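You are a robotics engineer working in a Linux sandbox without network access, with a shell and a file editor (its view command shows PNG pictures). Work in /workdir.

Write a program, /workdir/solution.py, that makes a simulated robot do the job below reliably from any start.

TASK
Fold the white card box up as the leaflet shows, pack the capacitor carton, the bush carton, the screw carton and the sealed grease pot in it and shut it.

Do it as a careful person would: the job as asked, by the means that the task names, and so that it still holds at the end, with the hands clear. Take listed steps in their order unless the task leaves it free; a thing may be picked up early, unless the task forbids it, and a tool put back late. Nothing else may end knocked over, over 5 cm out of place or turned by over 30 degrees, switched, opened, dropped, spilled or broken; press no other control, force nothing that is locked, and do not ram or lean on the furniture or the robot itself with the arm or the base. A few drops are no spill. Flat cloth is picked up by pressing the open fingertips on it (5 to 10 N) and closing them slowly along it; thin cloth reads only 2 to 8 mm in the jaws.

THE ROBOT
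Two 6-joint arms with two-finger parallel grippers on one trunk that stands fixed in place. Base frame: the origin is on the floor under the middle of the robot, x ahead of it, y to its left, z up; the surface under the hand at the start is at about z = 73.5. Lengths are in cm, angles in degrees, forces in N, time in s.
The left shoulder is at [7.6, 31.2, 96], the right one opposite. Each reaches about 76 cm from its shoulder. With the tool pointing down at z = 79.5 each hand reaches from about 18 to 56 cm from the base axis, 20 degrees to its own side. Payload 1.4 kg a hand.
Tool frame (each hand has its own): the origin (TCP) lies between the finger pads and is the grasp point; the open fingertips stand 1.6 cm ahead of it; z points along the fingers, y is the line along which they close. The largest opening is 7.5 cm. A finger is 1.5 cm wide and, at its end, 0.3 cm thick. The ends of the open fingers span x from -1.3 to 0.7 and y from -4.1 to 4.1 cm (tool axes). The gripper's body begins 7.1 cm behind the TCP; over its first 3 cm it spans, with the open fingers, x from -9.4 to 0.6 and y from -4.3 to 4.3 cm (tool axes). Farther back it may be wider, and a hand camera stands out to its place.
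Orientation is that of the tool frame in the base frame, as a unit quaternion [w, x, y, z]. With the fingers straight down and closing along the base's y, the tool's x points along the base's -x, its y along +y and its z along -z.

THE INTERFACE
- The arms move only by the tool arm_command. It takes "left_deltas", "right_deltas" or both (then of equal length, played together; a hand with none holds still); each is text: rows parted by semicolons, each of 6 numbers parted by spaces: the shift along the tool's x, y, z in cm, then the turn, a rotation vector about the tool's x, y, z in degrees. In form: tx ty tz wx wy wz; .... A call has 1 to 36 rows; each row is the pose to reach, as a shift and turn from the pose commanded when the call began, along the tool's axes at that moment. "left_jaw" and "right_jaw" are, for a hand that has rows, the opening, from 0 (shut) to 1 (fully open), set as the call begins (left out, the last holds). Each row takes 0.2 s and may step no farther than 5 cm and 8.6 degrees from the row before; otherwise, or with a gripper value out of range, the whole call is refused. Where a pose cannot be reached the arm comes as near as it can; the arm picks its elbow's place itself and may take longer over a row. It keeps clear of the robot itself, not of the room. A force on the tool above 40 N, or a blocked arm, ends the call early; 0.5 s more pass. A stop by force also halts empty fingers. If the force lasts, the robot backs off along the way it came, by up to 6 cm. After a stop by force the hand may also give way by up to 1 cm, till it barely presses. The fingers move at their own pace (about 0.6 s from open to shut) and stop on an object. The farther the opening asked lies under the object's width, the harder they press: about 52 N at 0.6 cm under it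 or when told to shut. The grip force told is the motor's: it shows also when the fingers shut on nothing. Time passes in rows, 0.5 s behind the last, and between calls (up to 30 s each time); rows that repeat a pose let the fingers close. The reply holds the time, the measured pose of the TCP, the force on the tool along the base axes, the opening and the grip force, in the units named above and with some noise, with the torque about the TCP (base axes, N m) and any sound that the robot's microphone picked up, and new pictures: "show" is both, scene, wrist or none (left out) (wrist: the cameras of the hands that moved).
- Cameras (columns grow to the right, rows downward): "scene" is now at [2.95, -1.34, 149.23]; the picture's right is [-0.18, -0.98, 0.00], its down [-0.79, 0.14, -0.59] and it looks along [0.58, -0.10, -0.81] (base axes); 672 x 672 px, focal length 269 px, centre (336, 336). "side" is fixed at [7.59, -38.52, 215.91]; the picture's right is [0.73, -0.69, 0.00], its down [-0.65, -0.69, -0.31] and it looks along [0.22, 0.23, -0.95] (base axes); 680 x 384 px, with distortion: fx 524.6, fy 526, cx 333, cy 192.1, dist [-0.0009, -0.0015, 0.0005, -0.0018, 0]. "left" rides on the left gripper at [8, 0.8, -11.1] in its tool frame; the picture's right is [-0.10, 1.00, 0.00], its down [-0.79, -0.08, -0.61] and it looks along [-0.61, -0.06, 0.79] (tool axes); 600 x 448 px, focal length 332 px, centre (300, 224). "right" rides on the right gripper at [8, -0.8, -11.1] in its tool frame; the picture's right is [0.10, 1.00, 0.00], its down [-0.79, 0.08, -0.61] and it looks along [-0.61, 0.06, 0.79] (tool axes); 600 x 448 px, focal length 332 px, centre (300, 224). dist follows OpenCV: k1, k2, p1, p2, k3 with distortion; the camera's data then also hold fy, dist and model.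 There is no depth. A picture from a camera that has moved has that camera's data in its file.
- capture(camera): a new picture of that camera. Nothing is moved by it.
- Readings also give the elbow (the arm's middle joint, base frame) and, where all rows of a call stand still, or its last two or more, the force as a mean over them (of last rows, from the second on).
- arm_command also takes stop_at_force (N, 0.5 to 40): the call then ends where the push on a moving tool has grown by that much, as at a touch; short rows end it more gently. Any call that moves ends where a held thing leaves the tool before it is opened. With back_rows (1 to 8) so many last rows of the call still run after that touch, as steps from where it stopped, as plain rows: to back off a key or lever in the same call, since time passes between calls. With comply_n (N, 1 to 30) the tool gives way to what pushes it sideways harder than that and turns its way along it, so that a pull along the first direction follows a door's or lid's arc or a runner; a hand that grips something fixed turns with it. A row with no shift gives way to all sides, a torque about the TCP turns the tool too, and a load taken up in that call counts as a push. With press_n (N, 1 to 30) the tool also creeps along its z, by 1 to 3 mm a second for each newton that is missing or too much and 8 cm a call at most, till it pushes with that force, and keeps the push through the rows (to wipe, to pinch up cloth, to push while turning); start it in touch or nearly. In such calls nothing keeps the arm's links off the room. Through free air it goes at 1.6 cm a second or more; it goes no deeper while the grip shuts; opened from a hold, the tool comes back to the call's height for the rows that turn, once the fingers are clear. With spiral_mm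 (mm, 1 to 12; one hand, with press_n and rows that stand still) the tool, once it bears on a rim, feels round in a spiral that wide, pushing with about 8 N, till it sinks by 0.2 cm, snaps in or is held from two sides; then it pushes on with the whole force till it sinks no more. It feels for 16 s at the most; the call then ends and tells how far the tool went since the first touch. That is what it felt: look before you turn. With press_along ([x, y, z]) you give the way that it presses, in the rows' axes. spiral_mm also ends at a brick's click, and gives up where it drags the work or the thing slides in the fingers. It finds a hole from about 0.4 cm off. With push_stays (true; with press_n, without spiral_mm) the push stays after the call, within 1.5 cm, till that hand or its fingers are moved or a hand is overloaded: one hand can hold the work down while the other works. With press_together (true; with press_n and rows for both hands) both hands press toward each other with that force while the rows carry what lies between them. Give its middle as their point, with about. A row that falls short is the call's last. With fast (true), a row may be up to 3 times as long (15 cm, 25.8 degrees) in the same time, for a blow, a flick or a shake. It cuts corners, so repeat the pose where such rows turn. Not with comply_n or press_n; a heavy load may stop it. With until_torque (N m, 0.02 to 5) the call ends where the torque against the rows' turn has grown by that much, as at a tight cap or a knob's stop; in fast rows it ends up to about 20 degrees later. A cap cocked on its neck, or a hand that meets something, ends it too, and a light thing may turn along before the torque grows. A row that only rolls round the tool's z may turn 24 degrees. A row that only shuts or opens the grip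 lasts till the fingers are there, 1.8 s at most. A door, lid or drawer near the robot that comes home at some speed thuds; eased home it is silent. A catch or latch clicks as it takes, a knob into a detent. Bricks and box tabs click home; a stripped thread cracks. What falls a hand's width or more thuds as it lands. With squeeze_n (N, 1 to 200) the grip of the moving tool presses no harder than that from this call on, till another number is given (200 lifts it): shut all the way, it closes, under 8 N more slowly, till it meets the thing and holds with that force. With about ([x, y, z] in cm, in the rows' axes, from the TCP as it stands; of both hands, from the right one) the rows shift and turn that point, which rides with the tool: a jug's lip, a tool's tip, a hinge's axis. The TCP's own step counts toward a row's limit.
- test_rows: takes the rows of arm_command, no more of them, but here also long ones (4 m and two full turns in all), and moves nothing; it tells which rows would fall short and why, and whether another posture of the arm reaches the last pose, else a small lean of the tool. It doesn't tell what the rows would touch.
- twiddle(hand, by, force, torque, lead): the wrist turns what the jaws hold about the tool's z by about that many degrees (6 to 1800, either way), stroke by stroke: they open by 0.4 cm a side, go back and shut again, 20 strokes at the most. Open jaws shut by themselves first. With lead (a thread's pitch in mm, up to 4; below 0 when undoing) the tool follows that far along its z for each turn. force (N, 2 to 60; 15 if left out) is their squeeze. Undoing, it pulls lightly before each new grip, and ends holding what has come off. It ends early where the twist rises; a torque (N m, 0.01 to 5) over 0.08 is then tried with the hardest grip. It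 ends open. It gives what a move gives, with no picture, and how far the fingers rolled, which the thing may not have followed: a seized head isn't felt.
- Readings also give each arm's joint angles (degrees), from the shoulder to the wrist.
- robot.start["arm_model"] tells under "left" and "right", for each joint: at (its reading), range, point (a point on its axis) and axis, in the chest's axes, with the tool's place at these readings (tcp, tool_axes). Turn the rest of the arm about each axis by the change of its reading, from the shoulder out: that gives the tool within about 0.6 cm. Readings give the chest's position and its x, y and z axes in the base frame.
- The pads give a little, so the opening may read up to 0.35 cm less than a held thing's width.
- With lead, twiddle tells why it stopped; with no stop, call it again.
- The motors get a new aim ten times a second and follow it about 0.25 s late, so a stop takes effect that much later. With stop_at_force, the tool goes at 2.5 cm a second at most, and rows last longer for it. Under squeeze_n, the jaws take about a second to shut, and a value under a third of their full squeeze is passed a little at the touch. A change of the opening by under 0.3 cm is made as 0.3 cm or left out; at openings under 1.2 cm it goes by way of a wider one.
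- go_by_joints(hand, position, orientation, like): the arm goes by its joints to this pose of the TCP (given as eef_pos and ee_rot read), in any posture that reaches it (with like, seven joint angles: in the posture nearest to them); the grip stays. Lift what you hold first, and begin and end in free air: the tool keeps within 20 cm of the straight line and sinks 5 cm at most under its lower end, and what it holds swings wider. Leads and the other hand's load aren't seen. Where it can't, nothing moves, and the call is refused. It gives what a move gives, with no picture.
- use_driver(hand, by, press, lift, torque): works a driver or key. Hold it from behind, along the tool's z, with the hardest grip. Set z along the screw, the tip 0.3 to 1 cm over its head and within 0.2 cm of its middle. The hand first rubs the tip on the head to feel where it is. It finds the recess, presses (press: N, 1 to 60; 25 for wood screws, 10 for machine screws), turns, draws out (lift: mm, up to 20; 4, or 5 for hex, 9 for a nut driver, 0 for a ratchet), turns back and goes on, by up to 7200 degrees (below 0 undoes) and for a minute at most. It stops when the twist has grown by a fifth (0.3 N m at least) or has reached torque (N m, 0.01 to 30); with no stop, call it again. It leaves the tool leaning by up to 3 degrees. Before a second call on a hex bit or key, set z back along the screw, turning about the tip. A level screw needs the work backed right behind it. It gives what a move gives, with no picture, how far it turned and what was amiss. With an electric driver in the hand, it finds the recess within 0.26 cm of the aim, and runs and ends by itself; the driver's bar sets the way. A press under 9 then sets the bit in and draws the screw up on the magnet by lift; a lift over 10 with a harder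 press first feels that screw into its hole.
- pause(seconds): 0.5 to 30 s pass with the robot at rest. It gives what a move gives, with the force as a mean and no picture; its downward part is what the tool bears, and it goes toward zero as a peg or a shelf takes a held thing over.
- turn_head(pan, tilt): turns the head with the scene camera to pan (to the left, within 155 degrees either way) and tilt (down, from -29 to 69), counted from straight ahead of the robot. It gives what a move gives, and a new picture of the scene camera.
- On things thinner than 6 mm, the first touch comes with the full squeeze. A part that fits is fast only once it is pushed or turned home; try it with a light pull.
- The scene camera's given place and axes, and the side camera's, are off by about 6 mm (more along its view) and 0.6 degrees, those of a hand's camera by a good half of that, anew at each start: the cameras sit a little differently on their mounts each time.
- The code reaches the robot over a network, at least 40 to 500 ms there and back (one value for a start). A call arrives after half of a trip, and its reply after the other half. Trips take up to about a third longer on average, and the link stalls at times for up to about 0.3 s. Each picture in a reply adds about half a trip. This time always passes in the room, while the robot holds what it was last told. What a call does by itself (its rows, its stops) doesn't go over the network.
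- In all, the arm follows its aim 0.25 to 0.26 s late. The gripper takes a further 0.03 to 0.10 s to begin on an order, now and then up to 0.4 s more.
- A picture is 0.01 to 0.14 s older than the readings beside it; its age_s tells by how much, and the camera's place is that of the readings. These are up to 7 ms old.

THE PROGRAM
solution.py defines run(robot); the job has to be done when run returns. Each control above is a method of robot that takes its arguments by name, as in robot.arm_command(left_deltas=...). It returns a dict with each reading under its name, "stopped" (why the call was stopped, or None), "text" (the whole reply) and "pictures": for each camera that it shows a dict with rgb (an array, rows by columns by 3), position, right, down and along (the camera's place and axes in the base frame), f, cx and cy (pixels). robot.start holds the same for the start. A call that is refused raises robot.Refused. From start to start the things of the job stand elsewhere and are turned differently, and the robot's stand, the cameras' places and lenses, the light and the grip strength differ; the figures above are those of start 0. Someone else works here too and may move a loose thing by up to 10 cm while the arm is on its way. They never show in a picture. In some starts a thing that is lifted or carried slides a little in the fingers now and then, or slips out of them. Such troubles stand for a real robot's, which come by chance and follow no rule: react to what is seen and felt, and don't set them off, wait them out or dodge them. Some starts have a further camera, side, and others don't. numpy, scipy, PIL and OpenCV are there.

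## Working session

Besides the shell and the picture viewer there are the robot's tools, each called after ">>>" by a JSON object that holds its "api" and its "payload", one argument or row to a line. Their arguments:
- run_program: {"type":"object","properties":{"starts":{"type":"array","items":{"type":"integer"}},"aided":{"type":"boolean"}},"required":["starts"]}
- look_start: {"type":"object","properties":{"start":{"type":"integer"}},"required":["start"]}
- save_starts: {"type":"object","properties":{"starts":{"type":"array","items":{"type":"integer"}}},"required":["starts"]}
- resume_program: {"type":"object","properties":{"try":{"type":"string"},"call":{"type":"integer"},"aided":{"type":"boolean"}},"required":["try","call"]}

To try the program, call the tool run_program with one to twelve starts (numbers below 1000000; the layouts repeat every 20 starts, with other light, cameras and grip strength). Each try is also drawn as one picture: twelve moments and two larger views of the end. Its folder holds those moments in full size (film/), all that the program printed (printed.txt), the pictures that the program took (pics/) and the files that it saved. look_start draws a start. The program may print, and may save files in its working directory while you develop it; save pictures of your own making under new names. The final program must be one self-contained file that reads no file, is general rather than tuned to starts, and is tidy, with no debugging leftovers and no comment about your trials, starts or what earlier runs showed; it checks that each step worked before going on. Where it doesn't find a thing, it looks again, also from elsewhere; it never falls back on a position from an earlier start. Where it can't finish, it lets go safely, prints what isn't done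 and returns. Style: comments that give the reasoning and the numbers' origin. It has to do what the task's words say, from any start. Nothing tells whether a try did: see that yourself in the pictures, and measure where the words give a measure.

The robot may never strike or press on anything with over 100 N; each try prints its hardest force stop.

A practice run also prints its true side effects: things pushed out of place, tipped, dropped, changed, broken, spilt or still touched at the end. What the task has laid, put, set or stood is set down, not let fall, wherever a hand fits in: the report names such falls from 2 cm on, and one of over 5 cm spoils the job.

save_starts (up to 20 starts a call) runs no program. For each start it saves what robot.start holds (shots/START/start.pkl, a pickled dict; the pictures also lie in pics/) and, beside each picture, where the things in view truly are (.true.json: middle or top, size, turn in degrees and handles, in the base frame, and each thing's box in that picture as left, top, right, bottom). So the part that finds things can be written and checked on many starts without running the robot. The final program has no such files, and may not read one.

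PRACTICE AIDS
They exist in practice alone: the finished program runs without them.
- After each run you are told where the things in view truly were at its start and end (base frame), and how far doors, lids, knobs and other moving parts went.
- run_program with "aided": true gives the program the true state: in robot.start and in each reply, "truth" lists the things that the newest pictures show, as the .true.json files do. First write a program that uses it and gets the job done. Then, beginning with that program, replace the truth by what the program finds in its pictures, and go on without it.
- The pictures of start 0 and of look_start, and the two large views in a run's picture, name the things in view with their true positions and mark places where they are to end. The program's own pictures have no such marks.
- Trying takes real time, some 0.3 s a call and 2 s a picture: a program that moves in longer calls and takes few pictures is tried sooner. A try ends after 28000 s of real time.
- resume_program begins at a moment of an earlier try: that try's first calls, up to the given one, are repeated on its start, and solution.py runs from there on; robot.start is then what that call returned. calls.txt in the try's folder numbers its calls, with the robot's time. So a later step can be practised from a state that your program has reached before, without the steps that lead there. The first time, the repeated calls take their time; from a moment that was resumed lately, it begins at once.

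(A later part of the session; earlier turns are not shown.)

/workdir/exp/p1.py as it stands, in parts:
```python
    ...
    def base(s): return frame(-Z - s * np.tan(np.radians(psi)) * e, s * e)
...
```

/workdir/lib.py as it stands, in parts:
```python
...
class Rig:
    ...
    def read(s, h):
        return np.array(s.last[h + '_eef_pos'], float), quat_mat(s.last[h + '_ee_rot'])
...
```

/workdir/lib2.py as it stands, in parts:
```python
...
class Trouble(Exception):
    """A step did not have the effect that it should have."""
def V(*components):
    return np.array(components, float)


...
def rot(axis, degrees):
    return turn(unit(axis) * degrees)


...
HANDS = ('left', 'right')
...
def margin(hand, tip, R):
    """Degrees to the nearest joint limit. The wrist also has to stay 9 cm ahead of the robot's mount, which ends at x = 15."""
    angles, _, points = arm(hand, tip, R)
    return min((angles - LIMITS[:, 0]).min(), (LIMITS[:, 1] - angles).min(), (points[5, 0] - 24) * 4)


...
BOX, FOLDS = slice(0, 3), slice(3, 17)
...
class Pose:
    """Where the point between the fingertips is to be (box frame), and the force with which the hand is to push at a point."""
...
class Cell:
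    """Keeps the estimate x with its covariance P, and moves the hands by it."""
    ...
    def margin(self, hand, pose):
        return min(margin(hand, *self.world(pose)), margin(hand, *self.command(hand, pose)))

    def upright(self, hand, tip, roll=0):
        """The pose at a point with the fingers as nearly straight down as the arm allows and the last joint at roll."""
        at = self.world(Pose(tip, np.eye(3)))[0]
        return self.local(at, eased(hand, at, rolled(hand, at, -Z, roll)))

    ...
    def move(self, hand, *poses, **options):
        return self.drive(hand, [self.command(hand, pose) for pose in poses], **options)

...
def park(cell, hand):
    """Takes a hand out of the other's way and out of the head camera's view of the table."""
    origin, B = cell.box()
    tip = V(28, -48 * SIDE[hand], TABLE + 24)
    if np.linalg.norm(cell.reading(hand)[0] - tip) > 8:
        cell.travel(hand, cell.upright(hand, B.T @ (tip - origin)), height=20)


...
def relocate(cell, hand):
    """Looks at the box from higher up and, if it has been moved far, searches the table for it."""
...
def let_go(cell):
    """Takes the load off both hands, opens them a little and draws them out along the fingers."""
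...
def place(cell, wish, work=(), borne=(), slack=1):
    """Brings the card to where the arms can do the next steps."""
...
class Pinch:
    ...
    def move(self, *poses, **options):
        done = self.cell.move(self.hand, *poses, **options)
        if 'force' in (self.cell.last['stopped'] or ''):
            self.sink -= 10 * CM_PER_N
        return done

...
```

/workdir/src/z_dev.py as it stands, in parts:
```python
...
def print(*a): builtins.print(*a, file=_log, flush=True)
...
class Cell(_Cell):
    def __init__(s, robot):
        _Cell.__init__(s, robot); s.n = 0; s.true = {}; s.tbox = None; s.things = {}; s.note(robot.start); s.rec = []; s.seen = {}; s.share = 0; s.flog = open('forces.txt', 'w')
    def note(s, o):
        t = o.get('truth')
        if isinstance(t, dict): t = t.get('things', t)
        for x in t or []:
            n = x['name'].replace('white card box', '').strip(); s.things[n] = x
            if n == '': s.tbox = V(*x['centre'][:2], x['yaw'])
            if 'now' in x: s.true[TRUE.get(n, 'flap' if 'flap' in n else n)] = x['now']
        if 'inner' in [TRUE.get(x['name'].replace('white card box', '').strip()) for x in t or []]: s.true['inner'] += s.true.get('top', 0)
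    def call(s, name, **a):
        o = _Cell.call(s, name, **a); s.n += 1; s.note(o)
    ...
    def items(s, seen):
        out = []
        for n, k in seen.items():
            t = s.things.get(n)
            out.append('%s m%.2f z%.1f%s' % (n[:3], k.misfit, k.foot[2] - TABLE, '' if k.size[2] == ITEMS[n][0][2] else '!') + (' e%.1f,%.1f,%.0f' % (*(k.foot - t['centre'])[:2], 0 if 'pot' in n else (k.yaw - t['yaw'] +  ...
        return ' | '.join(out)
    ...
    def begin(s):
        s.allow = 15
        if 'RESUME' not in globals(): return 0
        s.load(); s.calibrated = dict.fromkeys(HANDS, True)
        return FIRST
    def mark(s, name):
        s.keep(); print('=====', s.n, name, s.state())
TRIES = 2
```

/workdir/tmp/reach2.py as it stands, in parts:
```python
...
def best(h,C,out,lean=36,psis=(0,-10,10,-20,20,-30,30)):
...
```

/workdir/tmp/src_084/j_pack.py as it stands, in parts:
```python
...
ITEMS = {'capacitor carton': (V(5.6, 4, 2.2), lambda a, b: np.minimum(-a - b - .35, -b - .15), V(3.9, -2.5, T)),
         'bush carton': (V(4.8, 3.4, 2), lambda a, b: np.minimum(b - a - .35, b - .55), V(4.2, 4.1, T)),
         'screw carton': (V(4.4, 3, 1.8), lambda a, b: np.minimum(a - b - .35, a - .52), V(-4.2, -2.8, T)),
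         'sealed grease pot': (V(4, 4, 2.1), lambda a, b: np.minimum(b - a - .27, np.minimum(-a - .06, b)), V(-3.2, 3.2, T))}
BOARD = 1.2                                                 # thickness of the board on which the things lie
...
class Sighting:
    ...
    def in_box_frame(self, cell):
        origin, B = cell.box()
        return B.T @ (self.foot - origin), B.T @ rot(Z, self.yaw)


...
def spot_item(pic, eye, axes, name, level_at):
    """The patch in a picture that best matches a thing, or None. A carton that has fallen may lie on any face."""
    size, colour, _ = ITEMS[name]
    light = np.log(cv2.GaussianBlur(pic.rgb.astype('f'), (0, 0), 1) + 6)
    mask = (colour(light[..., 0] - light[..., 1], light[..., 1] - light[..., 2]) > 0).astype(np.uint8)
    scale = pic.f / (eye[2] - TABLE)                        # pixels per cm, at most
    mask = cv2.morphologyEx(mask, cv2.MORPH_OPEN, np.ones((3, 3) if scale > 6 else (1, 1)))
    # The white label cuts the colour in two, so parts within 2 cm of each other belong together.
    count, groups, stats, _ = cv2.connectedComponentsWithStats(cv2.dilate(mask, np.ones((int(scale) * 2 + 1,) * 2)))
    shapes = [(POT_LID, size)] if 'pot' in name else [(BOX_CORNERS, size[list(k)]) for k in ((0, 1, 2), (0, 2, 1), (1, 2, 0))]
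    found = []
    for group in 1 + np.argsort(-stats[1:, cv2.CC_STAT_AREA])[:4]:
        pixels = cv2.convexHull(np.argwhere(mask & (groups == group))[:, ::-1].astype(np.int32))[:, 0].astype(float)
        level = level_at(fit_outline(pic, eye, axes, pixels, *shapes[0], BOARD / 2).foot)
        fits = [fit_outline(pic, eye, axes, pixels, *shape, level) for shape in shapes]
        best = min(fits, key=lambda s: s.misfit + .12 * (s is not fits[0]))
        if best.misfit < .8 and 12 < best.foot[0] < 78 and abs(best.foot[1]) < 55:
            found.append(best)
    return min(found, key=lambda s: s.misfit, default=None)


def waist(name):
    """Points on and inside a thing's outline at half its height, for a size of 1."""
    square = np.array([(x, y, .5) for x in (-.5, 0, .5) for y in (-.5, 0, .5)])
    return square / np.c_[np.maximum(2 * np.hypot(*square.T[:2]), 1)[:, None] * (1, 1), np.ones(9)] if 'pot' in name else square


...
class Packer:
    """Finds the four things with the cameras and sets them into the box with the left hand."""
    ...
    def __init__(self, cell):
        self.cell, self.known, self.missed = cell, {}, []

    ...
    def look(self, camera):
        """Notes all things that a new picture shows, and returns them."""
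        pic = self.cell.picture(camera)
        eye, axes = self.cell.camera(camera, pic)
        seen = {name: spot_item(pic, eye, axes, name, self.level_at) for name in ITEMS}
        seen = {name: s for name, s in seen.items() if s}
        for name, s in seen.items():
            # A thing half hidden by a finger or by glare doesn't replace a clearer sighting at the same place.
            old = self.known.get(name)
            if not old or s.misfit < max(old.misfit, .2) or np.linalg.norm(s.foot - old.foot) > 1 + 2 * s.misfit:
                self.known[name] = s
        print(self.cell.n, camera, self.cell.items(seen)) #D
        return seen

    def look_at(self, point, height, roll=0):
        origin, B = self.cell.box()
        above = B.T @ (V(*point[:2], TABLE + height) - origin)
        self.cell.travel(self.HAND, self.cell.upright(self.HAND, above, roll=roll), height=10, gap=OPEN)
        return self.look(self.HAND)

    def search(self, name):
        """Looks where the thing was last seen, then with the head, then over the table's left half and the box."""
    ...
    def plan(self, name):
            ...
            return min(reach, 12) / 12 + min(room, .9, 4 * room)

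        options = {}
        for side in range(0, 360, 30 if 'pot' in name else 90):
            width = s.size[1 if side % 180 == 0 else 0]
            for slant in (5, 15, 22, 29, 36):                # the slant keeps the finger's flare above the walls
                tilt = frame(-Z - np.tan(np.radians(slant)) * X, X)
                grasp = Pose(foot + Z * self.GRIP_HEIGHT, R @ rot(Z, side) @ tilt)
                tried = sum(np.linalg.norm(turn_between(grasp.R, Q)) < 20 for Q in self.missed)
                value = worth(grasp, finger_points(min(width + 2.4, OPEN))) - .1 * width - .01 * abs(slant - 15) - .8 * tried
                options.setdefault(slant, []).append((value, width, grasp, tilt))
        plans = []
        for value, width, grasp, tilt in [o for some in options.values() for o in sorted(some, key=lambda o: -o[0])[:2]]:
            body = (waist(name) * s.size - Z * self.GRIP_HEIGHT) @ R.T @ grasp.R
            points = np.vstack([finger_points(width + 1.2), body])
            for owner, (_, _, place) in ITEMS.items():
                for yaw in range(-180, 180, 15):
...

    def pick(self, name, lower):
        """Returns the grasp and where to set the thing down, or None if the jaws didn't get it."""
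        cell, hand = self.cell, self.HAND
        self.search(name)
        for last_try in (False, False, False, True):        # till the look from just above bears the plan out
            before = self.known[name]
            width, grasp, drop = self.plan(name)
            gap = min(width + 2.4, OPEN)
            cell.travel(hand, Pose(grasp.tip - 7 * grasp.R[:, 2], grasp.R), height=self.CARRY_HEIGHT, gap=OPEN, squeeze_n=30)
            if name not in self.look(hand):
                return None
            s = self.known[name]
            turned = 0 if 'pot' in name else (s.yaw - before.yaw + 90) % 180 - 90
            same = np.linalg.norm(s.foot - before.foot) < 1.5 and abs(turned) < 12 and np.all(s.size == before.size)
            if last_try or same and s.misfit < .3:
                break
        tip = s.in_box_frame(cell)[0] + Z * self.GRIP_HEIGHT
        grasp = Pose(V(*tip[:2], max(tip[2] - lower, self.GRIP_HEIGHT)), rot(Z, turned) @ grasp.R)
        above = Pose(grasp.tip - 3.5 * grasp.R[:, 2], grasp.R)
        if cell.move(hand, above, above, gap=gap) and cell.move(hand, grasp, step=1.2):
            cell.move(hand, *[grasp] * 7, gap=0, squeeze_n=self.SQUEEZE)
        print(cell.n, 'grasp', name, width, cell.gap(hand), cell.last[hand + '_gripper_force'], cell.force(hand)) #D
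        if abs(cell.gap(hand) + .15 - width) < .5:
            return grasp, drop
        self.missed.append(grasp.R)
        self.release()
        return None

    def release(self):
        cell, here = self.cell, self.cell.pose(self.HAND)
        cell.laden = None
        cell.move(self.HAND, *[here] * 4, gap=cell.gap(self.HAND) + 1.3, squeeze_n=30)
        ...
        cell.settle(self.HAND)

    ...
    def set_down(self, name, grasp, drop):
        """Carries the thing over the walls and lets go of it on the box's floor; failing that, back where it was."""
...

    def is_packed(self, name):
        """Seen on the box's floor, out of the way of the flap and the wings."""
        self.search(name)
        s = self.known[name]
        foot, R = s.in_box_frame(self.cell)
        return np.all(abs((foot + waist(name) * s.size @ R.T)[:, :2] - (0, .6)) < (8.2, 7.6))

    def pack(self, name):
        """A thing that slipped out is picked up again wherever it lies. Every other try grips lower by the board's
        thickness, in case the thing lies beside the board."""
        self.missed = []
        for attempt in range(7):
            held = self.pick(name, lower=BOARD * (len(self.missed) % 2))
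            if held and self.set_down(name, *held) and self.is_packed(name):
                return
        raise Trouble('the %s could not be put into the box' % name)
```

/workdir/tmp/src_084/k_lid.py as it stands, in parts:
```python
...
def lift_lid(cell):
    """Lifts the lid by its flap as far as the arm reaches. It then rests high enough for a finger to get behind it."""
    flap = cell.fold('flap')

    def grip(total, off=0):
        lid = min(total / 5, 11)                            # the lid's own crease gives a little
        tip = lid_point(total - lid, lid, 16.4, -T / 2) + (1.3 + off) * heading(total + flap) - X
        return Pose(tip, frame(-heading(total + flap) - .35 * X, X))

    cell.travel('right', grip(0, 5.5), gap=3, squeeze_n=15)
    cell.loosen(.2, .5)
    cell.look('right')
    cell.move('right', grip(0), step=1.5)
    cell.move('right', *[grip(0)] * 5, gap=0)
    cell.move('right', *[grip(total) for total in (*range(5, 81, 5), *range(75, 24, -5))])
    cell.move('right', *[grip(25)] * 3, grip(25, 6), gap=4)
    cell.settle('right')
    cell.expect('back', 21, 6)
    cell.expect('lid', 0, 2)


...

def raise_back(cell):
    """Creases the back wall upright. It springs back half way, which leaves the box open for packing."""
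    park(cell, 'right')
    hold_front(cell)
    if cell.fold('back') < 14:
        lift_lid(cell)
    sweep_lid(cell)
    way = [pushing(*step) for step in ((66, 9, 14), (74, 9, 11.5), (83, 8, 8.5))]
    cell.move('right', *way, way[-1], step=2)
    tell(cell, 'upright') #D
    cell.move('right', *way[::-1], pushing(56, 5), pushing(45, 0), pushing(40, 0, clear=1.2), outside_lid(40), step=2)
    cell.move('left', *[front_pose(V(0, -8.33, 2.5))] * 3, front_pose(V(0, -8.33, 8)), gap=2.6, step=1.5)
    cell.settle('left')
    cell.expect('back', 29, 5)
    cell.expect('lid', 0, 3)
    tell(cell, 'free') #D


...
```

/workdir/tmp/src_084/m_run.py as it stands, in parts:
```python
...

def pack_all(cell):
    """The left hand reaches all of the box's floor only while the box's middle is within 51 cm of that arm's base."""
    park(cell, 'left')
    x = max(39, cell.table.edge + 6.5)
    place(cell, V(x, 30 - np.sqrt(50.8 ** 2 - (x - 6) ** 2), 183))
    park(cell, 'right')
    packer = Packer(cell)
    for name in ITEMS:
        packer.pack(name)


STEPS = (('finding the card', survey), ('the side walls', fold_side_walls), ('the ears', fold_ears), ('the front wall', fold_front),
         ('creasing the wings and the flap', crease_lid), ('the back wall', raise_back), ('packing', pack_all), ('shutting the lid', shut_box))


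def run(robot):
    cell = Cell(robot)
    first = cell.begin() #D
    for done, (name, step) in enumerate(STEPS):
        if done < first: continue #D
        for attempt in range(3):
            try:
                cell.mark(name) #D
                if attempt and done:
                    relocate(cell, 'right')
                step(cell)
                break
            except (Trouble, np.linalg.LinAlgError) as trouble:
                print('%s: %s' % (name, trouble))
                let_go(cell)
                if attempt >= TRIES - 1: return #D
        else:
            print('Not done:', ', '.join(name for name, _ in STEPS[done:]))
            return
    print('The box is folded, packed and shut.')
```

```bash
cd /workdir && cat > tmp/sub.py <<'E'
def sub(f,a,b):
    p='/workdir/src/'+f; s=open(p).read(); assert s.count(a)==1,(f,a,s.count(a)); open(p,'w').write(s.replace(a,b))
def between(f,a,b,new):
    p='/workdir/src/'+f; s=open(p).read(); i=s.index(a); j=s.index(b,i) if b else len(s); open(p,'w').write(s[:i]+new+s[j:])
E
python3 - <<'E'
exec(open('/workdir/tmp/sub.py').read())
sub('k_lid.py',"""    cell.move('right', *[grip(total) for total in (*range(5, 81, 5), *range(75, 24, -5))])
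    cell.move('right', *[grip(25)] * 3, grip(25, 6), gap=4)
""","""    peak = max([total for total in range(60, 81, 5) if cell.margin('right', grip(total)) > 2], default=60)
    cell.move('right', *[grip(total) for total in range(5, peak + 1, 5)])
    cell.move('right', *[grip(total) for total in range(peak - 5, 24, -5)])
    cell.move('right', *[grip(25)] * 3, grip(25, 6), gap=4)
""")
sub('k_lid.py','''def raise_back(cell):
    """Creases the back wall upright. It springs back half way, which leaves the box open for packing."""
    park(cell, 'right')
''','''def to_packing_place(cell, slack):
    """The left hand reaches all of the box's floor only while the box's middle is within 51 cm of that arm's base.
    The right wrist needs room to 56 cm behind that middle."""
    park(cell, 'left')
    x = max(39, cell.table.edge + 6.5)
    place(cell, V(x, 30 - np.sqrt(50.8 ** 2 - (x - 6) ** 2), 183), [(0, 56)], slack=slack)
    park(cell, 'right')


def raise_back(cell):
    """Creases the back wall upright. It springs back half way, which leaves the box open for packing."""
    to_packing_place(cell, 1)
''')
between('m_run.py','def pack_all','STEPS =','''def pack_all(cell):
    """Ends with a look at all four things together, since one may have been pushed while the next was set down."""
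    to_packing_place(cell, 2.5)
    packer = Packer(cell)
    for name in ITEMS:
        packer.pack(name)
    seen = packer.look_at(cell.x[BOX], 13)
    for name in ITEMS:
        if name not in seen or not packer.is_packed(name):
            packer.pack(name)


''')
between('j_pack.py','    def is_packed',None,'''    def is_packed(self, name):
        """Last seen on the box's floor, out of the way of the flap and the wings."""
        s = self.known[name]
        foot, R = s.in_box_frame(self.cell)
        return np.all(abs((foot + waist(name) * s.size @ R.T)[:, :2] - (0, .6)) < (8.2, 7.6))

    def pack(self, name):
        """A thing that slipped out or was moved is picked up again wherever it lies."""
        self.avoid, self.misses = [], 0
        for _ in range(9):
            self.search(name)
            if self.is_packed(name):
                return
            held = self.pick(name)
            if held:
                self.set_down(name, *held)
        raise Trouble('the %s could not be put into the box' % name)
''')
sub('j_pack.py',"self.cell, self.known, self.missed = cell, {}, []","self.cell, self.known = cell, {}\n        self.avoid, self.misses = [], 0                     # hand poses that have failed on the present thing; empty grasps")
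sub('j_pack.py',"for Q in self.missed)","for Q in self.avoid)")
sub('j_pack.py',"def pick(self, name, lower):","def pick(self, name):")
sub('j_pack.py',"        self.search(name)\n        for last_try","        for last_try")
sub('j_pack.py',"""            if name not in self.look(hand):
                return None
""","""            if name not in self.look(hand):                 # it has been moved, or glare hides it from this side
                self.avoid.append(grasp.R)
                return None
""")
sub('j_pack.py',"""        tip = s.in_box_frame(cell)[0] + Z * self.GRIP_HEIGHT
        grasp = Pose(V(*tip[:2], max(tip[2] - lower, self.GRIP_HEIGHT)), rot(Z, turned) @ grasp.R)
""","""        tip = s.in_box_frame(cell)[0] + Z * self.GRIP_HEIGHT
        lower = BOARD * (self.misses % 2)                   # after an empty grasp: the thing may lie beside the board
        grasp = Pose(V(*tip[:2], max(tip[2] - lower, self.GRIP_HEIGHT)), rot(Z, turned) @ grasp.R)
""")
sub('j_pack.py',"        self.missed.append(grasp.R)\n","        self.avoid.append(grasp.R)\n        self.misses += 1\n")
sub('j_pack.py',"        self.release()\n        return down\n","        self.release()\n")
sub('j_pack.py',"if best.misfit < .8 and 12","if best.misfit < 1.6 and 12")
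sub('j_pack.py',"""        seen = {name: spot_item(pic, eye, axes, name, self.level_at) for name in ITEMS}
        seen = {name: s for name, s in seen.items() if s}
        for name, s in seen.items():
            # A thing half hidden by a finger or by glare doesn't replace a clearer sighting at the same place.
            old = self.known.get(name)
            if not old or s.misfit < max(old.misfit, .2) or np.linalg.norm(s.foot - old.foot) > 1 + 2 * s.misfit:
                self.known[name] = s
""","""        seen = {}
        for name in ITEMS:
            new, old = spot_item(pic, eye, axes, name, self.level_at), self.known.get(name)
            # A thing half hidden by a finger or by glare only bears out a clearer sighting at the same place.
            if new and old and new.misfit > max(old.misfit, .2) and np.linalg.norm(new.foot - old.foot) < 1 + min(2 * new.misfit, 1.6):
                seen[name] = old
            elif new and new.misfit < .8:
                seen[name] = new
        self.known.update(seen)
""")
between('m_run.py','def run(robot)',None,'''def retreat(cell):
    """Leaves both hands clear of the work, as far as they can still move."""
    for hand in HANDS:
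        try:
            park(cell, hand)
        except Trouble as trouble:
            print(trouble)


def run(robot):
    cell = Cell(robot)
    first = cell.begin() #D
    for done, (name, step) in enumerate(STEPS):
        if done < first: continue #D
        for attempt in range(3):
            try:
                cell.mark(name) #D
                if attempt and done:
                    relocate(cell, 'right')
                step(cell)
                break
            except (Trouble, np.linalg.LinAlgError) as trouble:
                print('Trouble with %s: %s' % (name, trouble))
                let_go(cell)
                if attempt >= TRIES - 1: return #D
        else:
            retreat(cell)
            print('Not done:', ', '.join(name for name, _ in STEPS[done:]))
            return
    retreat(cell)
    print('The box is folded, packed and shut.')
''')
E
./b.sh
```

```text
(no output)
```

>>> {"api": "run_program", "payload": {
  "starts": [58,59,53,49,44,45,50,51,54,43,52,57],
  "aided": true
}}

```text
start 58: the program ran to its end; ended at 1114 s after 650 calls; force stops 0; side effects: none; picture: runs/086_start58/film.png
truly, at the start (base frame, cm): white card box middle [48.2, -23.5, 73.6], turned -142.0 degrees; capacitor carton middle [56.1, 23.3, 75.8], turned 1.0 degrees; white card box inside top [48.3, -23.6, 73.8], turned -142.0 degrees; bush carton middle [63.2, 17.4, 75.7], turned 1.0 degrees; screw carton middle [56.2, 12.3, 75.6], turned 1.0 degrees; sealed grease pot middle [63.3, 7.4, 75.7], turned 1.0 degrees; white card box inner wall middle [37.6, -9.9, 73.6], turned to -0.0 degrees (shut 90.0, open 0.0); white card box wall top middle [39.4, -12.2, 73.6], turned to -0.0 degrees (shut 90.0, open 0.0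); white card box right front ear middle [32.0, -21.9, 73.6], turned to -0.0 degrees (shut 90.0, open 0.0); white card box front wall middle [41.3, -14.6, 73.6], turned to -0.0 degrees (shut 90.0, open 0.0); white card box left front ear middle [50.6, -7.4, 73.6], turned to -0.0 degrees (shut 90.0, open 0.0); white card box right side middle [38.9, -30.8, 73.6], turned to 0.0 degrees (shut 90.0, open 0.0); spares board middle [59.7, 15.9, 74.1], turned 1.0 degrees; white card box left side middle [57.5, -16.2, 73.6], turned to 0.0 degrees (shut 90.0, open 0.0)
truly, at the end (base frame, cm): white card box middle [41.1, -7.0, 73.6], turned -176.0 degrees; capacitor carton middle [37.2, -5.0, 74.9], turned -26.0 degrees; white card box inside top [41.1, -7.2, 73.8], turned -176.0 degrees; bush carton middle [37.2, -11.6, 74.8], turned -85.0 degrees; screw carton middle [45.0, -4.2, 74.7], turned -85.0 degrees; sealed grease pot middle [44.8, -11.0, 74.9], turned -54.0 degrees; white card box right back ear middle [35.4, -15.8, 76.3], turned to 89.6 degrees (shut 90.0, open 0.0); white card box back wall middle [41.7, -15.7, 76.3], turned to 87.5 degrees (shut 90.0, open 0.0); white card box left back ear middle [47.9, -14.9, 76.3], turned to 89.5 degrees (shut 90.0, open 0.0)
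truly, parts that move: white card box inner wall turns from 90 (shut) to 0 (open) degrees: -0 at the start, -0 to 125.1 on the way, 103.4 at the end; white card box wall top turns from 90 (shut) to 0 (open) degrees: -0 at the start, -0.1 to 80.3 on the way, 75.6 at the end; white card box right front ear turns from 90 (shut) to 0 (open) degrees: -0 at the start, -19.2 to 163.2 on the way, 89.6 at the end; white card box front wall turns from 90 (shut) to 0 (open) degrees: -0 at the start, -0.2 to 90.6 on the way, 89.7 at the end; white card box left front ear turns from 90 (shut) to 0 (open) degrees: -0 at the start, -23.7 to 162.8 on the way, 89.6 at the end; white card box right side turns from 90 (shut) to 0 (open) degrees: 0 at the start, 0 to 143.4 on the way, 89.1 at the end; white card box left side turns from 90 (shut) to 0 (open) degrees: 0 at the start, 0 to 147 on the way, 89.1 at the end; white card box right back ear turns from 90 (shut) to 0 (open) degrees: 0 at the start, -19.1 to 169.3 on the way, 89.6 at the end

start 59: the program ran to its end; ended at 935 s after 606 calls; force stops 0; side effects: none; picture: runs/086_start59/film.png
truly, at the start (base frame, cm): white card box middle [50.0, -22.2, 73.6], turned -178.0 degrees; capacitor carton middle [59.8, 15.7, 75.8], turned -100.0 degrees; white card box inside top [50.0, -22.4, 73.8], turned -178.0 degrees; bush carton middle [52.6, 9.9, 75.7], turned -100.0 degrees; screw carton middle [49.0, 17.7, 75.6], turned -100.0 degrees; sealed grease pot middle [42.8, 11.7, 75.7], turned -100.0 degrees; white card box right side middle [38.2, -22.6, 73.6], turned to 0.0 degrees (shut 90.0, open 0.0); white card box right front ear middle [37.8, -11.4, 73.6], turned to -0.0 degrees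 (shut 90.0, open 0.0); white card box right back ear middle [38.6, -33.9, 73.6], turned to 0.0 degrees (shut 90.0, open 0.0); white card box front wall middle [49.6, -10.9, 73.6], turned to -0.0 degrees (shut 90.0, open 0.0); white card box wall top middle [49.5, -7.9, 73.6], turned to -0.0 degrees (shut 90.0, open 0.0); white card box inner wall middle [49.4, -5.0, 73.6], turned to -0.0 degrees (shut 90.0, open 0.0); white card box back wall middle [50.4, -33.6, 73.6], turned to -0.0 degrees (shut 90.0, open 0.0); white card box right lid wing middle [40.0, -45.1, 73.6], turned to 0.0 degrees (shut 90.0, open 0.0); white card box left side middle [61.8, -21.8, 73.6], turned to 0.0 degrees (shut 90.0, open 0.0); white card box left front ear middle [61.4, -10.6, 73.6], turned to -0.0 degrees (shut 90.0, open 0.0)
truly, at the end (base frame, cm): white card box middle [39.5, -16.9, 73.7], turned 178.0 degrees; capacitor carton middle [59.8, 15.7, 75.8], turned -100.0 degrees; white card box inside top [39.5, -17.1, 73.8], turned 178.0 degrees; bush carton middle [52.6, 9.9, 75.7], turned -100.0 degrees; screw carton middle [49.0, 17.7, 75.6], turned -100.0 degrees; sealed grease pot middle [42.8, 11.7, 75.7], turned -100.0 degrees; white card box right front ear middle [33.1, -7.4, 76.7], turned to 71.3 degrees (shut 90.0, open 0.0); white card box front wall middle [40.0, -5.9, 75.0], turned to 29.6 degrees (shut 90.0, open 0.0); white card box inner wall middle [40.0, -4.5, 79.2], turned to 60.7 degrees (shut 90.0, open 0.0); white card box wall top middle [40.1, -3.4, 76.6], turned to 26.9 degrees (shut 90.0, open 0.0); white card box right side middle [30.0, -16.5, 76.3], turned to 81.6 degrees (shut 90.0, open 0.0); white card box left front ear middle [46.2, -8.8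, 76.5], turned to 89.6 degrees (shut 90.0, open 0.0); white card box left back ear middle [45.5, -25.6, 76.5], turned to 88.5 degrees (shut 90.0, open 0.0); white card box left side middle [48.8, -17.3, 76.3], turned to 86.7 degrees (shut 90.0, open 0.0); white card box right back ear middle [32.5, -24.8, 76.7], turned to 93.0 degrees (shut 90.0, open 0.0); white card box back wall middle [39.0, -28.2, 73.7], turned to -0.2 degrees (shut 90.0, open 0.0)
truly, parts that move: white card box right side turns from 90 (shut) to 0 (open) degrees: 0 at the start, 0 to 145.7 on the way, 81.6 at the end; white card box right front ear turns from 90 (shut) to 0 (open) degrees: -0 at the start, -20.4 to 167 on the way, 71.3 at the end; white card box right back ear turns from 90 (shut) to 0 (open) degrees: 0 at the start, -20.6 to 167.3 on the way, 93 at the end; white card box front wall turns from 90 (shut) to 0 (open) degrees: -0 at the start, -0.2 to 90.6 on the way, 29.6 at the end; white card box wall top turns from 90 (shut) to 0 (open) degrees: -0 at the start, -0.1 to 59.7 on the way, 26.9 at the end; white card box inner wall turns from 90 (shut) to 0 (open) degrees: -0 at the start, -0 to 126.6 on the way, 60.7 at the end; white card box back wall turns from 90 (shut) to 0 (open) degrees: -0 at the start, -0.9 to 0.1 on the way, -0.2 at the end; white card box right lid wing turns from 90 (shut) to 0 (open) degrees: 0 at the start, 0 to 0 on the way, 0 at the end

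start 53: the program ran to its end; ended at 1252 s after 665 calls; force stops 2, the hardest at 44 N; side effects: none; picture: runs/086_start53/film.png
truly, at the start (base frame, cm): white card box middle [33.8, -3.3, 73.6], turned -161.0 degrees; capacitor carton middle [43.5, 39.3, 75.8], turned -40.0 degrees; white card box inside top [33.9, -3.5, 73.8], turned -161.0 degrees; bush carton middle [45.1, 30.2, 75.7], turned -40.0 degrees; screw carton middle [36.5, 30.9, 75.6], turned -40.0 degrees; sealed grease pot middle [38.6, 22.5, 75.7], turned -40.0 degrees; spares board middle [41.4, 31.3, 74.1], turned -40.0 degrees; white card box right side middle [22.6, -7.1, 73.6], turned to 0.0 degrees (shut 90.0, open 0.0); white card box front wall middle [30.2, 7.4, 73.6], turned to -0.0 degrees (shut 90.0, open 0.0); white card box right front ear middle [19.1, 3.6, 73.6], turned to -0.0 degrees (shut 90.0, open 0.0); white card box wall top middle [29.3, 10.2, 73.6], turned to -0.0 degrees (shut 90.0, open 0.0); white card box inner wall middle [28.4, 13.0, 73.6], turned to -0.0 degrees (shut 90.0, open 0.0); white card box right back ear middle [26.2, -17.8, 73.6], turned to 0.0 degrees (shut 90.0, open 0.0); white card box back wall middle [37.4, -14.1, 73.6], turned to -0.0 degrees (shut 90.0, open 0.0); white card box left side middle [45.0, 0.4, 73.6], turned to 0.0 degrees (shut 90.0, open 0.0); white card box left front ear middle [41.5, 11.1, 73.6], turned to -0.0 degrees (shut 90.0, open 0.0)
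truly, at the end (base frame, cm): white card box middle [39.2, -8.8, 73.6], turned -177.0 degrees; capacitor carton middle [35.1, -6.5, 74.9], turned -27.0 degrees; white card box inside top [39.3, -9.0, 73.8], turned -177.0 degrees; bush carton middle [35.3, -13.3, 74.8], turned -13.0 degrees; screw carton middle [43.2, -5.6, 74.7], turned -87.0 degrees; sealed grease pot middle [42.8, -11.7, 74.9], turned -71.0 degrees; spares board middle [41.4, 31.3, 74.1], turned -40.0 degrees; white card box right back ear middle [33.5, -17.5, 76.3], turned to 89.7 degrees (shut 90.0, open 0.0); white card box back wall middle [39.7, -17.5, 76.3], turned to 87.6 degrees (shut 90.0, open 0.0); white card box left back ear middle [45.9, -16.8, 76.3], turned to 89.7 degrees (shut 90.0, open 0.0); white card box right lid wing middle [30.5, -9.6, 76.9], turned to 88.1 degrees (shut 90.0, open 0.0); white card box lid middle [39.3, -9.5, 79.0], turned to 92.0 degrees (shut 90.0, open 0.0); white card box right side middle [30.1, -9.3, 76.3], turned to 89.2 degrees (shut 90.0, open 0.0)
truly, parts that move: white card box right side turns from 90 (shut) to 0 (open) degrees: 0 at the start, 0 to 139.7 on the way, 89.2 at the end; white card box front wall turns from 90 (shut) to 0 (open) degrees: -0 at the start, -0.2 to 91.3 on the way, 89.6 at the end; white card box right front ear turns from 90 (shut) to 0 (open) degrees: -0 at the start, -10 to 164.2 on the way, 89.6 at the end; white card box wall top turns from 90 (shut) to 0 (open) degrees: -0 at the start, -0.1 to 80.7 on the way, 76.8 at the end; white card box inner wall turns from 90 (shut) to 0 (open) degrees: -0 at the start, -0 to 124.8 on the way, 102.3 at the end; white card box right back ear turns from 90 (shut) to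 0 (open) degrees: 0 at the start, -10 to 169.4 on the way, 89.7 at the end; white card box back wall turns from 90 (shut) to 0 (open) degrees: -0 at the start, -0.8 to 90.5 on the way, 87.6 at the end; white card box left side turns from 90 (shut) to 0 (open) degrees: 0 at the start, 0 to 141.8 on the way, 88.8 at the end

start 49: the program ran to its end; ended at 1246 s after 649 calls; force stops 2, the hardest at 49 N; side effects: none; picture: runs/086_start49/film.png
truly, at the start (base frame, cm): white card box middle [40.3, -24.7, 73.6], turned -142.0 degrees; capacitor carton middle [38.6, 25.1, 75.8], turned 16.0 degrees; white card box inside top [40.5, -24.8, 73.8], turned -142.0 degrees; bush carton middle [47.0, 21.3, 75.7], turned 16.0 degrees; screw carton middle [41.7, 14.6, 75.6], turned 16.0 degrees; sealed grease pot middle [49.8, 11.7, 75.7], turned 16.0 degrees; white card box wall top middle [31.4, -13.4, 73.6], turned to -0.0 degrees (shut 90.0, open 0.0); white card box inner wall middle [29.6, -11.1, 73.6], turned to -0.0 degrees (shut 90.0, open 0.0); white card box front wall middle [33.3, -15.8, 73.6], turned to -0.0 degrees (shut 90.0, open 0.0); white card box right front ear middle [24.1, -23.2, 73.6], turned to -0.0 degrees (shut 90.0, open 0.0); white card box left front ear middle [42.6, -8.5, 73.6], turned to -0.0 degrees (shut 90.0, open 0.0); white card box right side middle [31.1, -32.0, 73.6], turned to 0.0 degrees (shut 90.0, open 0.0); white card box left side middle [49.6, -17.3, 73.6], turned to 0.0 degrees (shut 90.0, open 0.0); white card box back wall middle [47.4, -33.5, 73.6], turned to -0.0 degrees (shut 90.0, open 0.0); white card box right back ear middle [38.1, -40.8, 73.6], turned to 0.0 degrees (shut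 90.0, open 0.0); white card box left back ear middle [56.6, -26.1, 73.6], turned to 0.0 degrees (shut 90.0, open 0.0)
truly, at the end (base frame, cm): white card box middle [39.3, -8.7, 73.6], turned -177.0 degrees; capacitor carton middle [35.4, -6.5, 74.9], turned -27.0 degrees; white card box inside top [39.3, -8.9, 73.8], turned -177.0 degrees; bush carton middle [35.2, -13.2, 74.8], turned -12.0 degrees; screw carton middle [43.6, -5.7, 74.7], turned -86.0 degrees; sealed grease pot middle [42.5, -12.1, 74.9], turned -35.0 degrees; white card box right back ear middle [33.6, -17.4, 76.3], turned to 89.7 degrees (shut 90.0, open 0.0); white card box back wall middle [39.8, -17.5, 76.3], turned to 87.6 degrees (shut 90.0, open 0.0); spares board middle [44.1, 18.9, 74.1], turned 16.0 degrees; white card box left back ear middle [46.0, -16.6, 76.3], turned to 89.7 degrees (shut 90.0, open 0.0); white card box right lid wing middle [30.6, -9.6, 76.9], turned to 87.9 degrees (shut 90.0, open 0.0); white card box right side middle [30.1, -9.3, 76.3], turned to 89.3 degrees (shut 90.0, open 0.0); white card box lid middle [39.3, -9.4, 79.0], turned to 92.2 degrees (shut 90.0, open 0.0)
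truly, parts that move: white card box wall top turns from 90 (shut) to 0 (open) degrees: -0 at the start, -0.2 to 80.6 on the way, 76.3 at the end; white card box inner wall turns from 90 (shut) to 0 (open) degrees: -0 at the start, -0 to 124.6 on the way, 102.7 at the end; white card box front wall turns from 90 (shut) to 0 (open) degrees: -0 at the start, -0.1 to 90.6 on the way, 89.6 at the end; white card box right front ear turns from 90 (shut) to 0 (open) degrees: -0 at the start, -12.2 to 164.3 on the way, 89.6 at the end; white card box left front ear turns from 90 (shut) to 0 (open) degrees: -0 at the start, -18 to 164.4 on the way, 89.6 at the end; white card box right side turns from 90 (shut) to 0 (open) degrees: 0 at the start, 0 to 140.9 on the way, 89.3 at the end; white card box left side turns from 90 (shut) to 0 (open) degrees: 0 at the start, 0 to 143.5 on the way, 88.8 at the end; white card box back wall turns from 90 (shut) to 0 (open) degrees: -0 at the start, -0.3 to 90.5 on the way, 87.6 at the end

start 44: the program ran to its end; ended at 1110 s after 618 calls; force stops 0; side effects: none; picture: runs/086_start44/film.png
truly, at the start (base frame, cm): white card box middle [32.1, -14.6, 73.6], turned -179.0 degrees; capacitor carton middle [29.1, 11.8, 75.8], turned 157.0 degrees; white card box inside top [32.1, -14.8, 73.8], turned -179.0 degrees; bush carton middle [25.0, 20.1, 75.7], turned 157.0 degrees; screw carton middle [33.4, 21.9, 75.6], turned 157.0 degrees; sealed grease pot middle [28.9, 29.3, 75.7], turned 157.0 degrees; spares board middle [28.8, 20.1, 74.1], turned 157.0 degrees; white card box front wall middle [31.8, -3.3, 73.6], turned to -0.0 degrees (shut 90.0, open 0.0); white card box wall top middle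 [31.7, -0.3, 73.6], turned to -0.0 degrees (shut 90.0, open 0.0); white card box inner wall middle [31.7, 2.7, 73.6], turned to -0.0 degrees (shut 90.0, open 0.0); white card box right side middle [20.3, -14.9, 73.6], turned to 0.0 degrees (shut 90.0, open 0.0); white card box left side middle [43.9, -14.3, 73.6], turned to 0.0 degrees (shut 90.0, open 0.0); white card box right front ear middle [20.0, -3.6, 73.6], turned to -0.0 degrees (shut 90.0, open 0.0); white card box left front ear middle [43.6, -3.0, 73.6], turned to -0.0 degrees (shut 90.0, open 0.0); white card box back wall middle [32.4, -25.9, 73.6], turned to -0.0 degrees (shut 90.0, open 0.0); white card box right back ear middle [20.6, -26.1, 73.6], turned to 0.0 degrees (shut 90.0, open 0.0)
truly, at the end (base frame, cm): white card box middle [39.3, -7.8, 73.6], turned -178.0 degrees; capacitor carton middle [35.3, -5.6, 74.9], turned 153.0 degrees; white card box inside top [39.3, -8.0, 73.8], turned -178.0 degrees; bush carton middle [35.2, -11.7, 74.8], turned -133.0 degrees; screw carton middle [43.4, -4.9, 74.7], turned 91.0 degrees; sealed grease pot middle [42.6, -11.1, 74.9], turned 159.0 degrees; spares board middle [28.8, 20.1, 74.1], turned 157.0 degrees; white card box right back ear middle [33.3, -16.4, 76.3], turned to 89.6 degrees (shut 90.0, open 0.0); white card box back wall middle [39.6, -16.6, 76.3], turned to 87.6 degrees (shut 90.0, open 0.0); white card box left back ear middle [45.8, -15.9, 76.3], turned to 89.6 degrees (shut 90.0, open 0.0)
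truly, parts that move: white card box front wall turns from 90 (shut) to 0 (open) degrees: -0 at the start, -0.2 to 90.6 on the way, 89.6 at the end; white card box wall top turns from 90 (shut) to 0 (open) degrees: -0 at the start, -1.3 to 83 on the way, 79.1 at the end; white card box inner wall turns from 90 (shut) to 0 (open) degrees: -0 at the start, -0 to 125.5 on the way, 100 at the end; white card box right side turns from 90 (shut) to 0 (open) degrees: 0 at the start, 0 to 145.3 on the way, 89.2 at the end; white card box left side turns from 90 (shut) to 0 (open) degrees: 0 at the start, 0 to 147.4 on the way, 88.9 at the end; white card box right front ear turns from 90 (shut) to 0 (open) degrees: -0 at the start, -19.6 to 162.9 on the way, 89.6 at the end; white card box left front ear turns from 90 (shut) to 0 (open) degrees: -0 at the start, -25.2 to 164.3 on the way, 89.6 at the end; white card box back wall turns from 90 (shut) to 0 (open) degrees: -0 at the start, -1.9 to 90.5 on the way, 87.6 at the end

start 45: the program ran to its end; ended at 1227 s after 633 calls; force stops 0; side effects: none; picture: runs/086_start45/film.png
truly, at the start (base frame, cm): white card box middle [41.6, -18.5, 73.6], turned -171.0 degrees; capacitor carton middle [58.9, 30.7, 75.8], turned -7.0 degrees; white card box inside top [41.6, -18.7, 73.8], turned -171.0 degrees; bush carton middle [65.2, 24.0, 75.7], turned -7.0 degrees; screw carton middle [57.6, 19.8, 75.6], turned -7.0 degrees; sealed grease pot middle [64.0, 14.0, 75.7], turned -7.0 degrees; white card box right side middle [29.9, -20.4, 73.6], turned to 0.0 degrees (shut 90.0, open 0.0); white card box front wall middle [39.8, -7.3, 73.6], turned to -0.0 degrees (shut 90.0, open 0.0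); white card box right front ear middle [28.1, -9.2, 73.6], turned to -0.0 degrees (shut 90.0, open 0.0); white card box wall top middle [39.3, -4.4, 73.6], turned to -0.0 degrees (shut 90.0, open 0.0); white card box inner wall middle [38.9, -1.5, 73.6], turned to -0.0 degrees (shut 90.0, open 0.0); white card box back wall middle [43.3, -29.7, 73.6], turned to -0.0 degrees (shut 90.0, open 0.0); white card box left side middle [53.2, -16.7, 73.6], turned to 0.0 degrees (shut 90.0, open 0.0); white card box right back ear middle [31.7, -31.5, 73.6], turned to 0.0 degrees (shut 90.0, open 0.0); white card box left front ear middle [51.4, -5.6, 73.6], turned to -0.0 degrees (shut 90.0, open 0.0); white card box left back ear middle [55.0, -27.8, 73.6], turned to 0.0 degrees (shut 90.0, open 0.0)
truly, at the end (base frame, cm): white card box middle [39.3, -8.1, 73.6], turned -177.0 degrees; capacitor carton middle [35.4, -6.1, 74.9], turned -27.0 degrees; white card box inside top [39.3, -8.3, 73.8], turned -177.0 degrees; bush carton middle [35.2, -12.7, 74.8], turned -12.0 degrees; screw carton middle [43.5, -4.9, 74.7], turned -86.0 degrees; sealed grease pot middle [42.6, -11.1, 74.9], turned -62.0 degrees; white card box right back ear middle [33.5, -16.8, 76.3], turned to 89.6 degrees (shut 90.0, open 0.0); white card box back wall middle [39.8, -16.8, 76.3], turned to 87.5 degrees (shut 90.0, open 0.0); white card box left back ear middle [46.0, -16.1, 76.3], turned to 89.4 degrees (shut 90.0, open 0.0); white card box right lid wing middle [30.6, -8.9, 77.2], turned to 89.5 degrees (shut 90.0, open 0.0)
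truly, parts that move: white card box right side turns from 90 (shut) to 0 (open) degrees: 0 at the start, 0 to 140.6 on the way, 89.1 at the end; white card box front wall turns from 90 (shut) to 0 (open) degrees: -0 at the start, -0.2 to 90.6 on the way, 89.6 at the end; white card box right front ear turns from 90 (shut) to 0 (open) degrees: -0 at the start, -12.2 to 169.1 on the way, 89.6 at the end; white card box wall top turns from 90 (shut) to 0 (open) degrees: -0 at the start, -0.1 to 80.6 on the way, 77.4 at the end; white card box inner wall turns from 90 (shut) to 0 (open) degrees: -0 at the start, -0 to 124.7 on the way, 101.7 at the end; white card box back wall turns from 90 (shut) to 0 (open) degrees: -0 at the start, -0.7 to 90.5 on the way, 87.5 at the end; white card box left side turns from 90 (shut) to 0 (open) degrees: 0 at the start, 0 to 146.9 on the way, 89.2 at the end; white card box right back ear turns from 90 (shut) to 0 (open) degrees: 0 at the start, -12.1 to 166.6 on the way, 89.6 at the end

start 50: the program ran to its end; ended at 1187 s after 615 calls; force stops 0; side effects: none; picture: runs/086_start50/film.png
truly, at the start (base frame, cm): white card box middle [36.9, -18.7, 73.6], turned -173.0 degrees; capacitor carton middle [41.2, 9.3, 75.8], turned 152.0 degrees; white card box inside top [37.0, -18.9, 73.8], turned -173.0 degrees; bush carton middle [37.8, 17.8, 75.7], turned 152.0 degrees; screw carton middle [46.4, 19.0, 75.6], turned 152.0 degrees; sealed grease pot middle [42.5, 26.7, 75.7], turned 152.0 degrees; spares board middle [41.6, 17.5, 74.1], turned 152.0 degrees; white card box front wall middle [35.5, -7.5, 73.6], turned to -0.0 degrees (shut 90.0, open 0.0); white card box right front ear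 middle [23.8, -9.1, 73.6], turned to -0.0 degrees (shut 90.0, open 0.0); white card box right side middle [25.2, -20.2, 73.6], turned to 0.0 degrees (shut 90.0, open 0.0); white card box wall top middle [35.1, -4.5, 73.6], turned to -0.0 degrees (shut 90.0, open 0.0); white card box inner wall middle [34.7, -1.6, 73.6], turned to -0.0 degrees (shut 90.0, open 0.0); white card box back wall middle [38.4, -30.0, 73.6], turned to -0.0 degrees (shut 90.0, open 0.0); white card box right back ear middle [26.7, -31.4, 73.6], turned to 0.0 degrees (shut 90.0, open 0.0); white card box left front ear middle [47.2, -6.1, 73.6], turned to -0.0 degrees (shut 90.0, open 0.0); white card box left side middle [48.6, -17.2, 73.6], turned to 0.0 degrees (shut 90.0, open 0.0)
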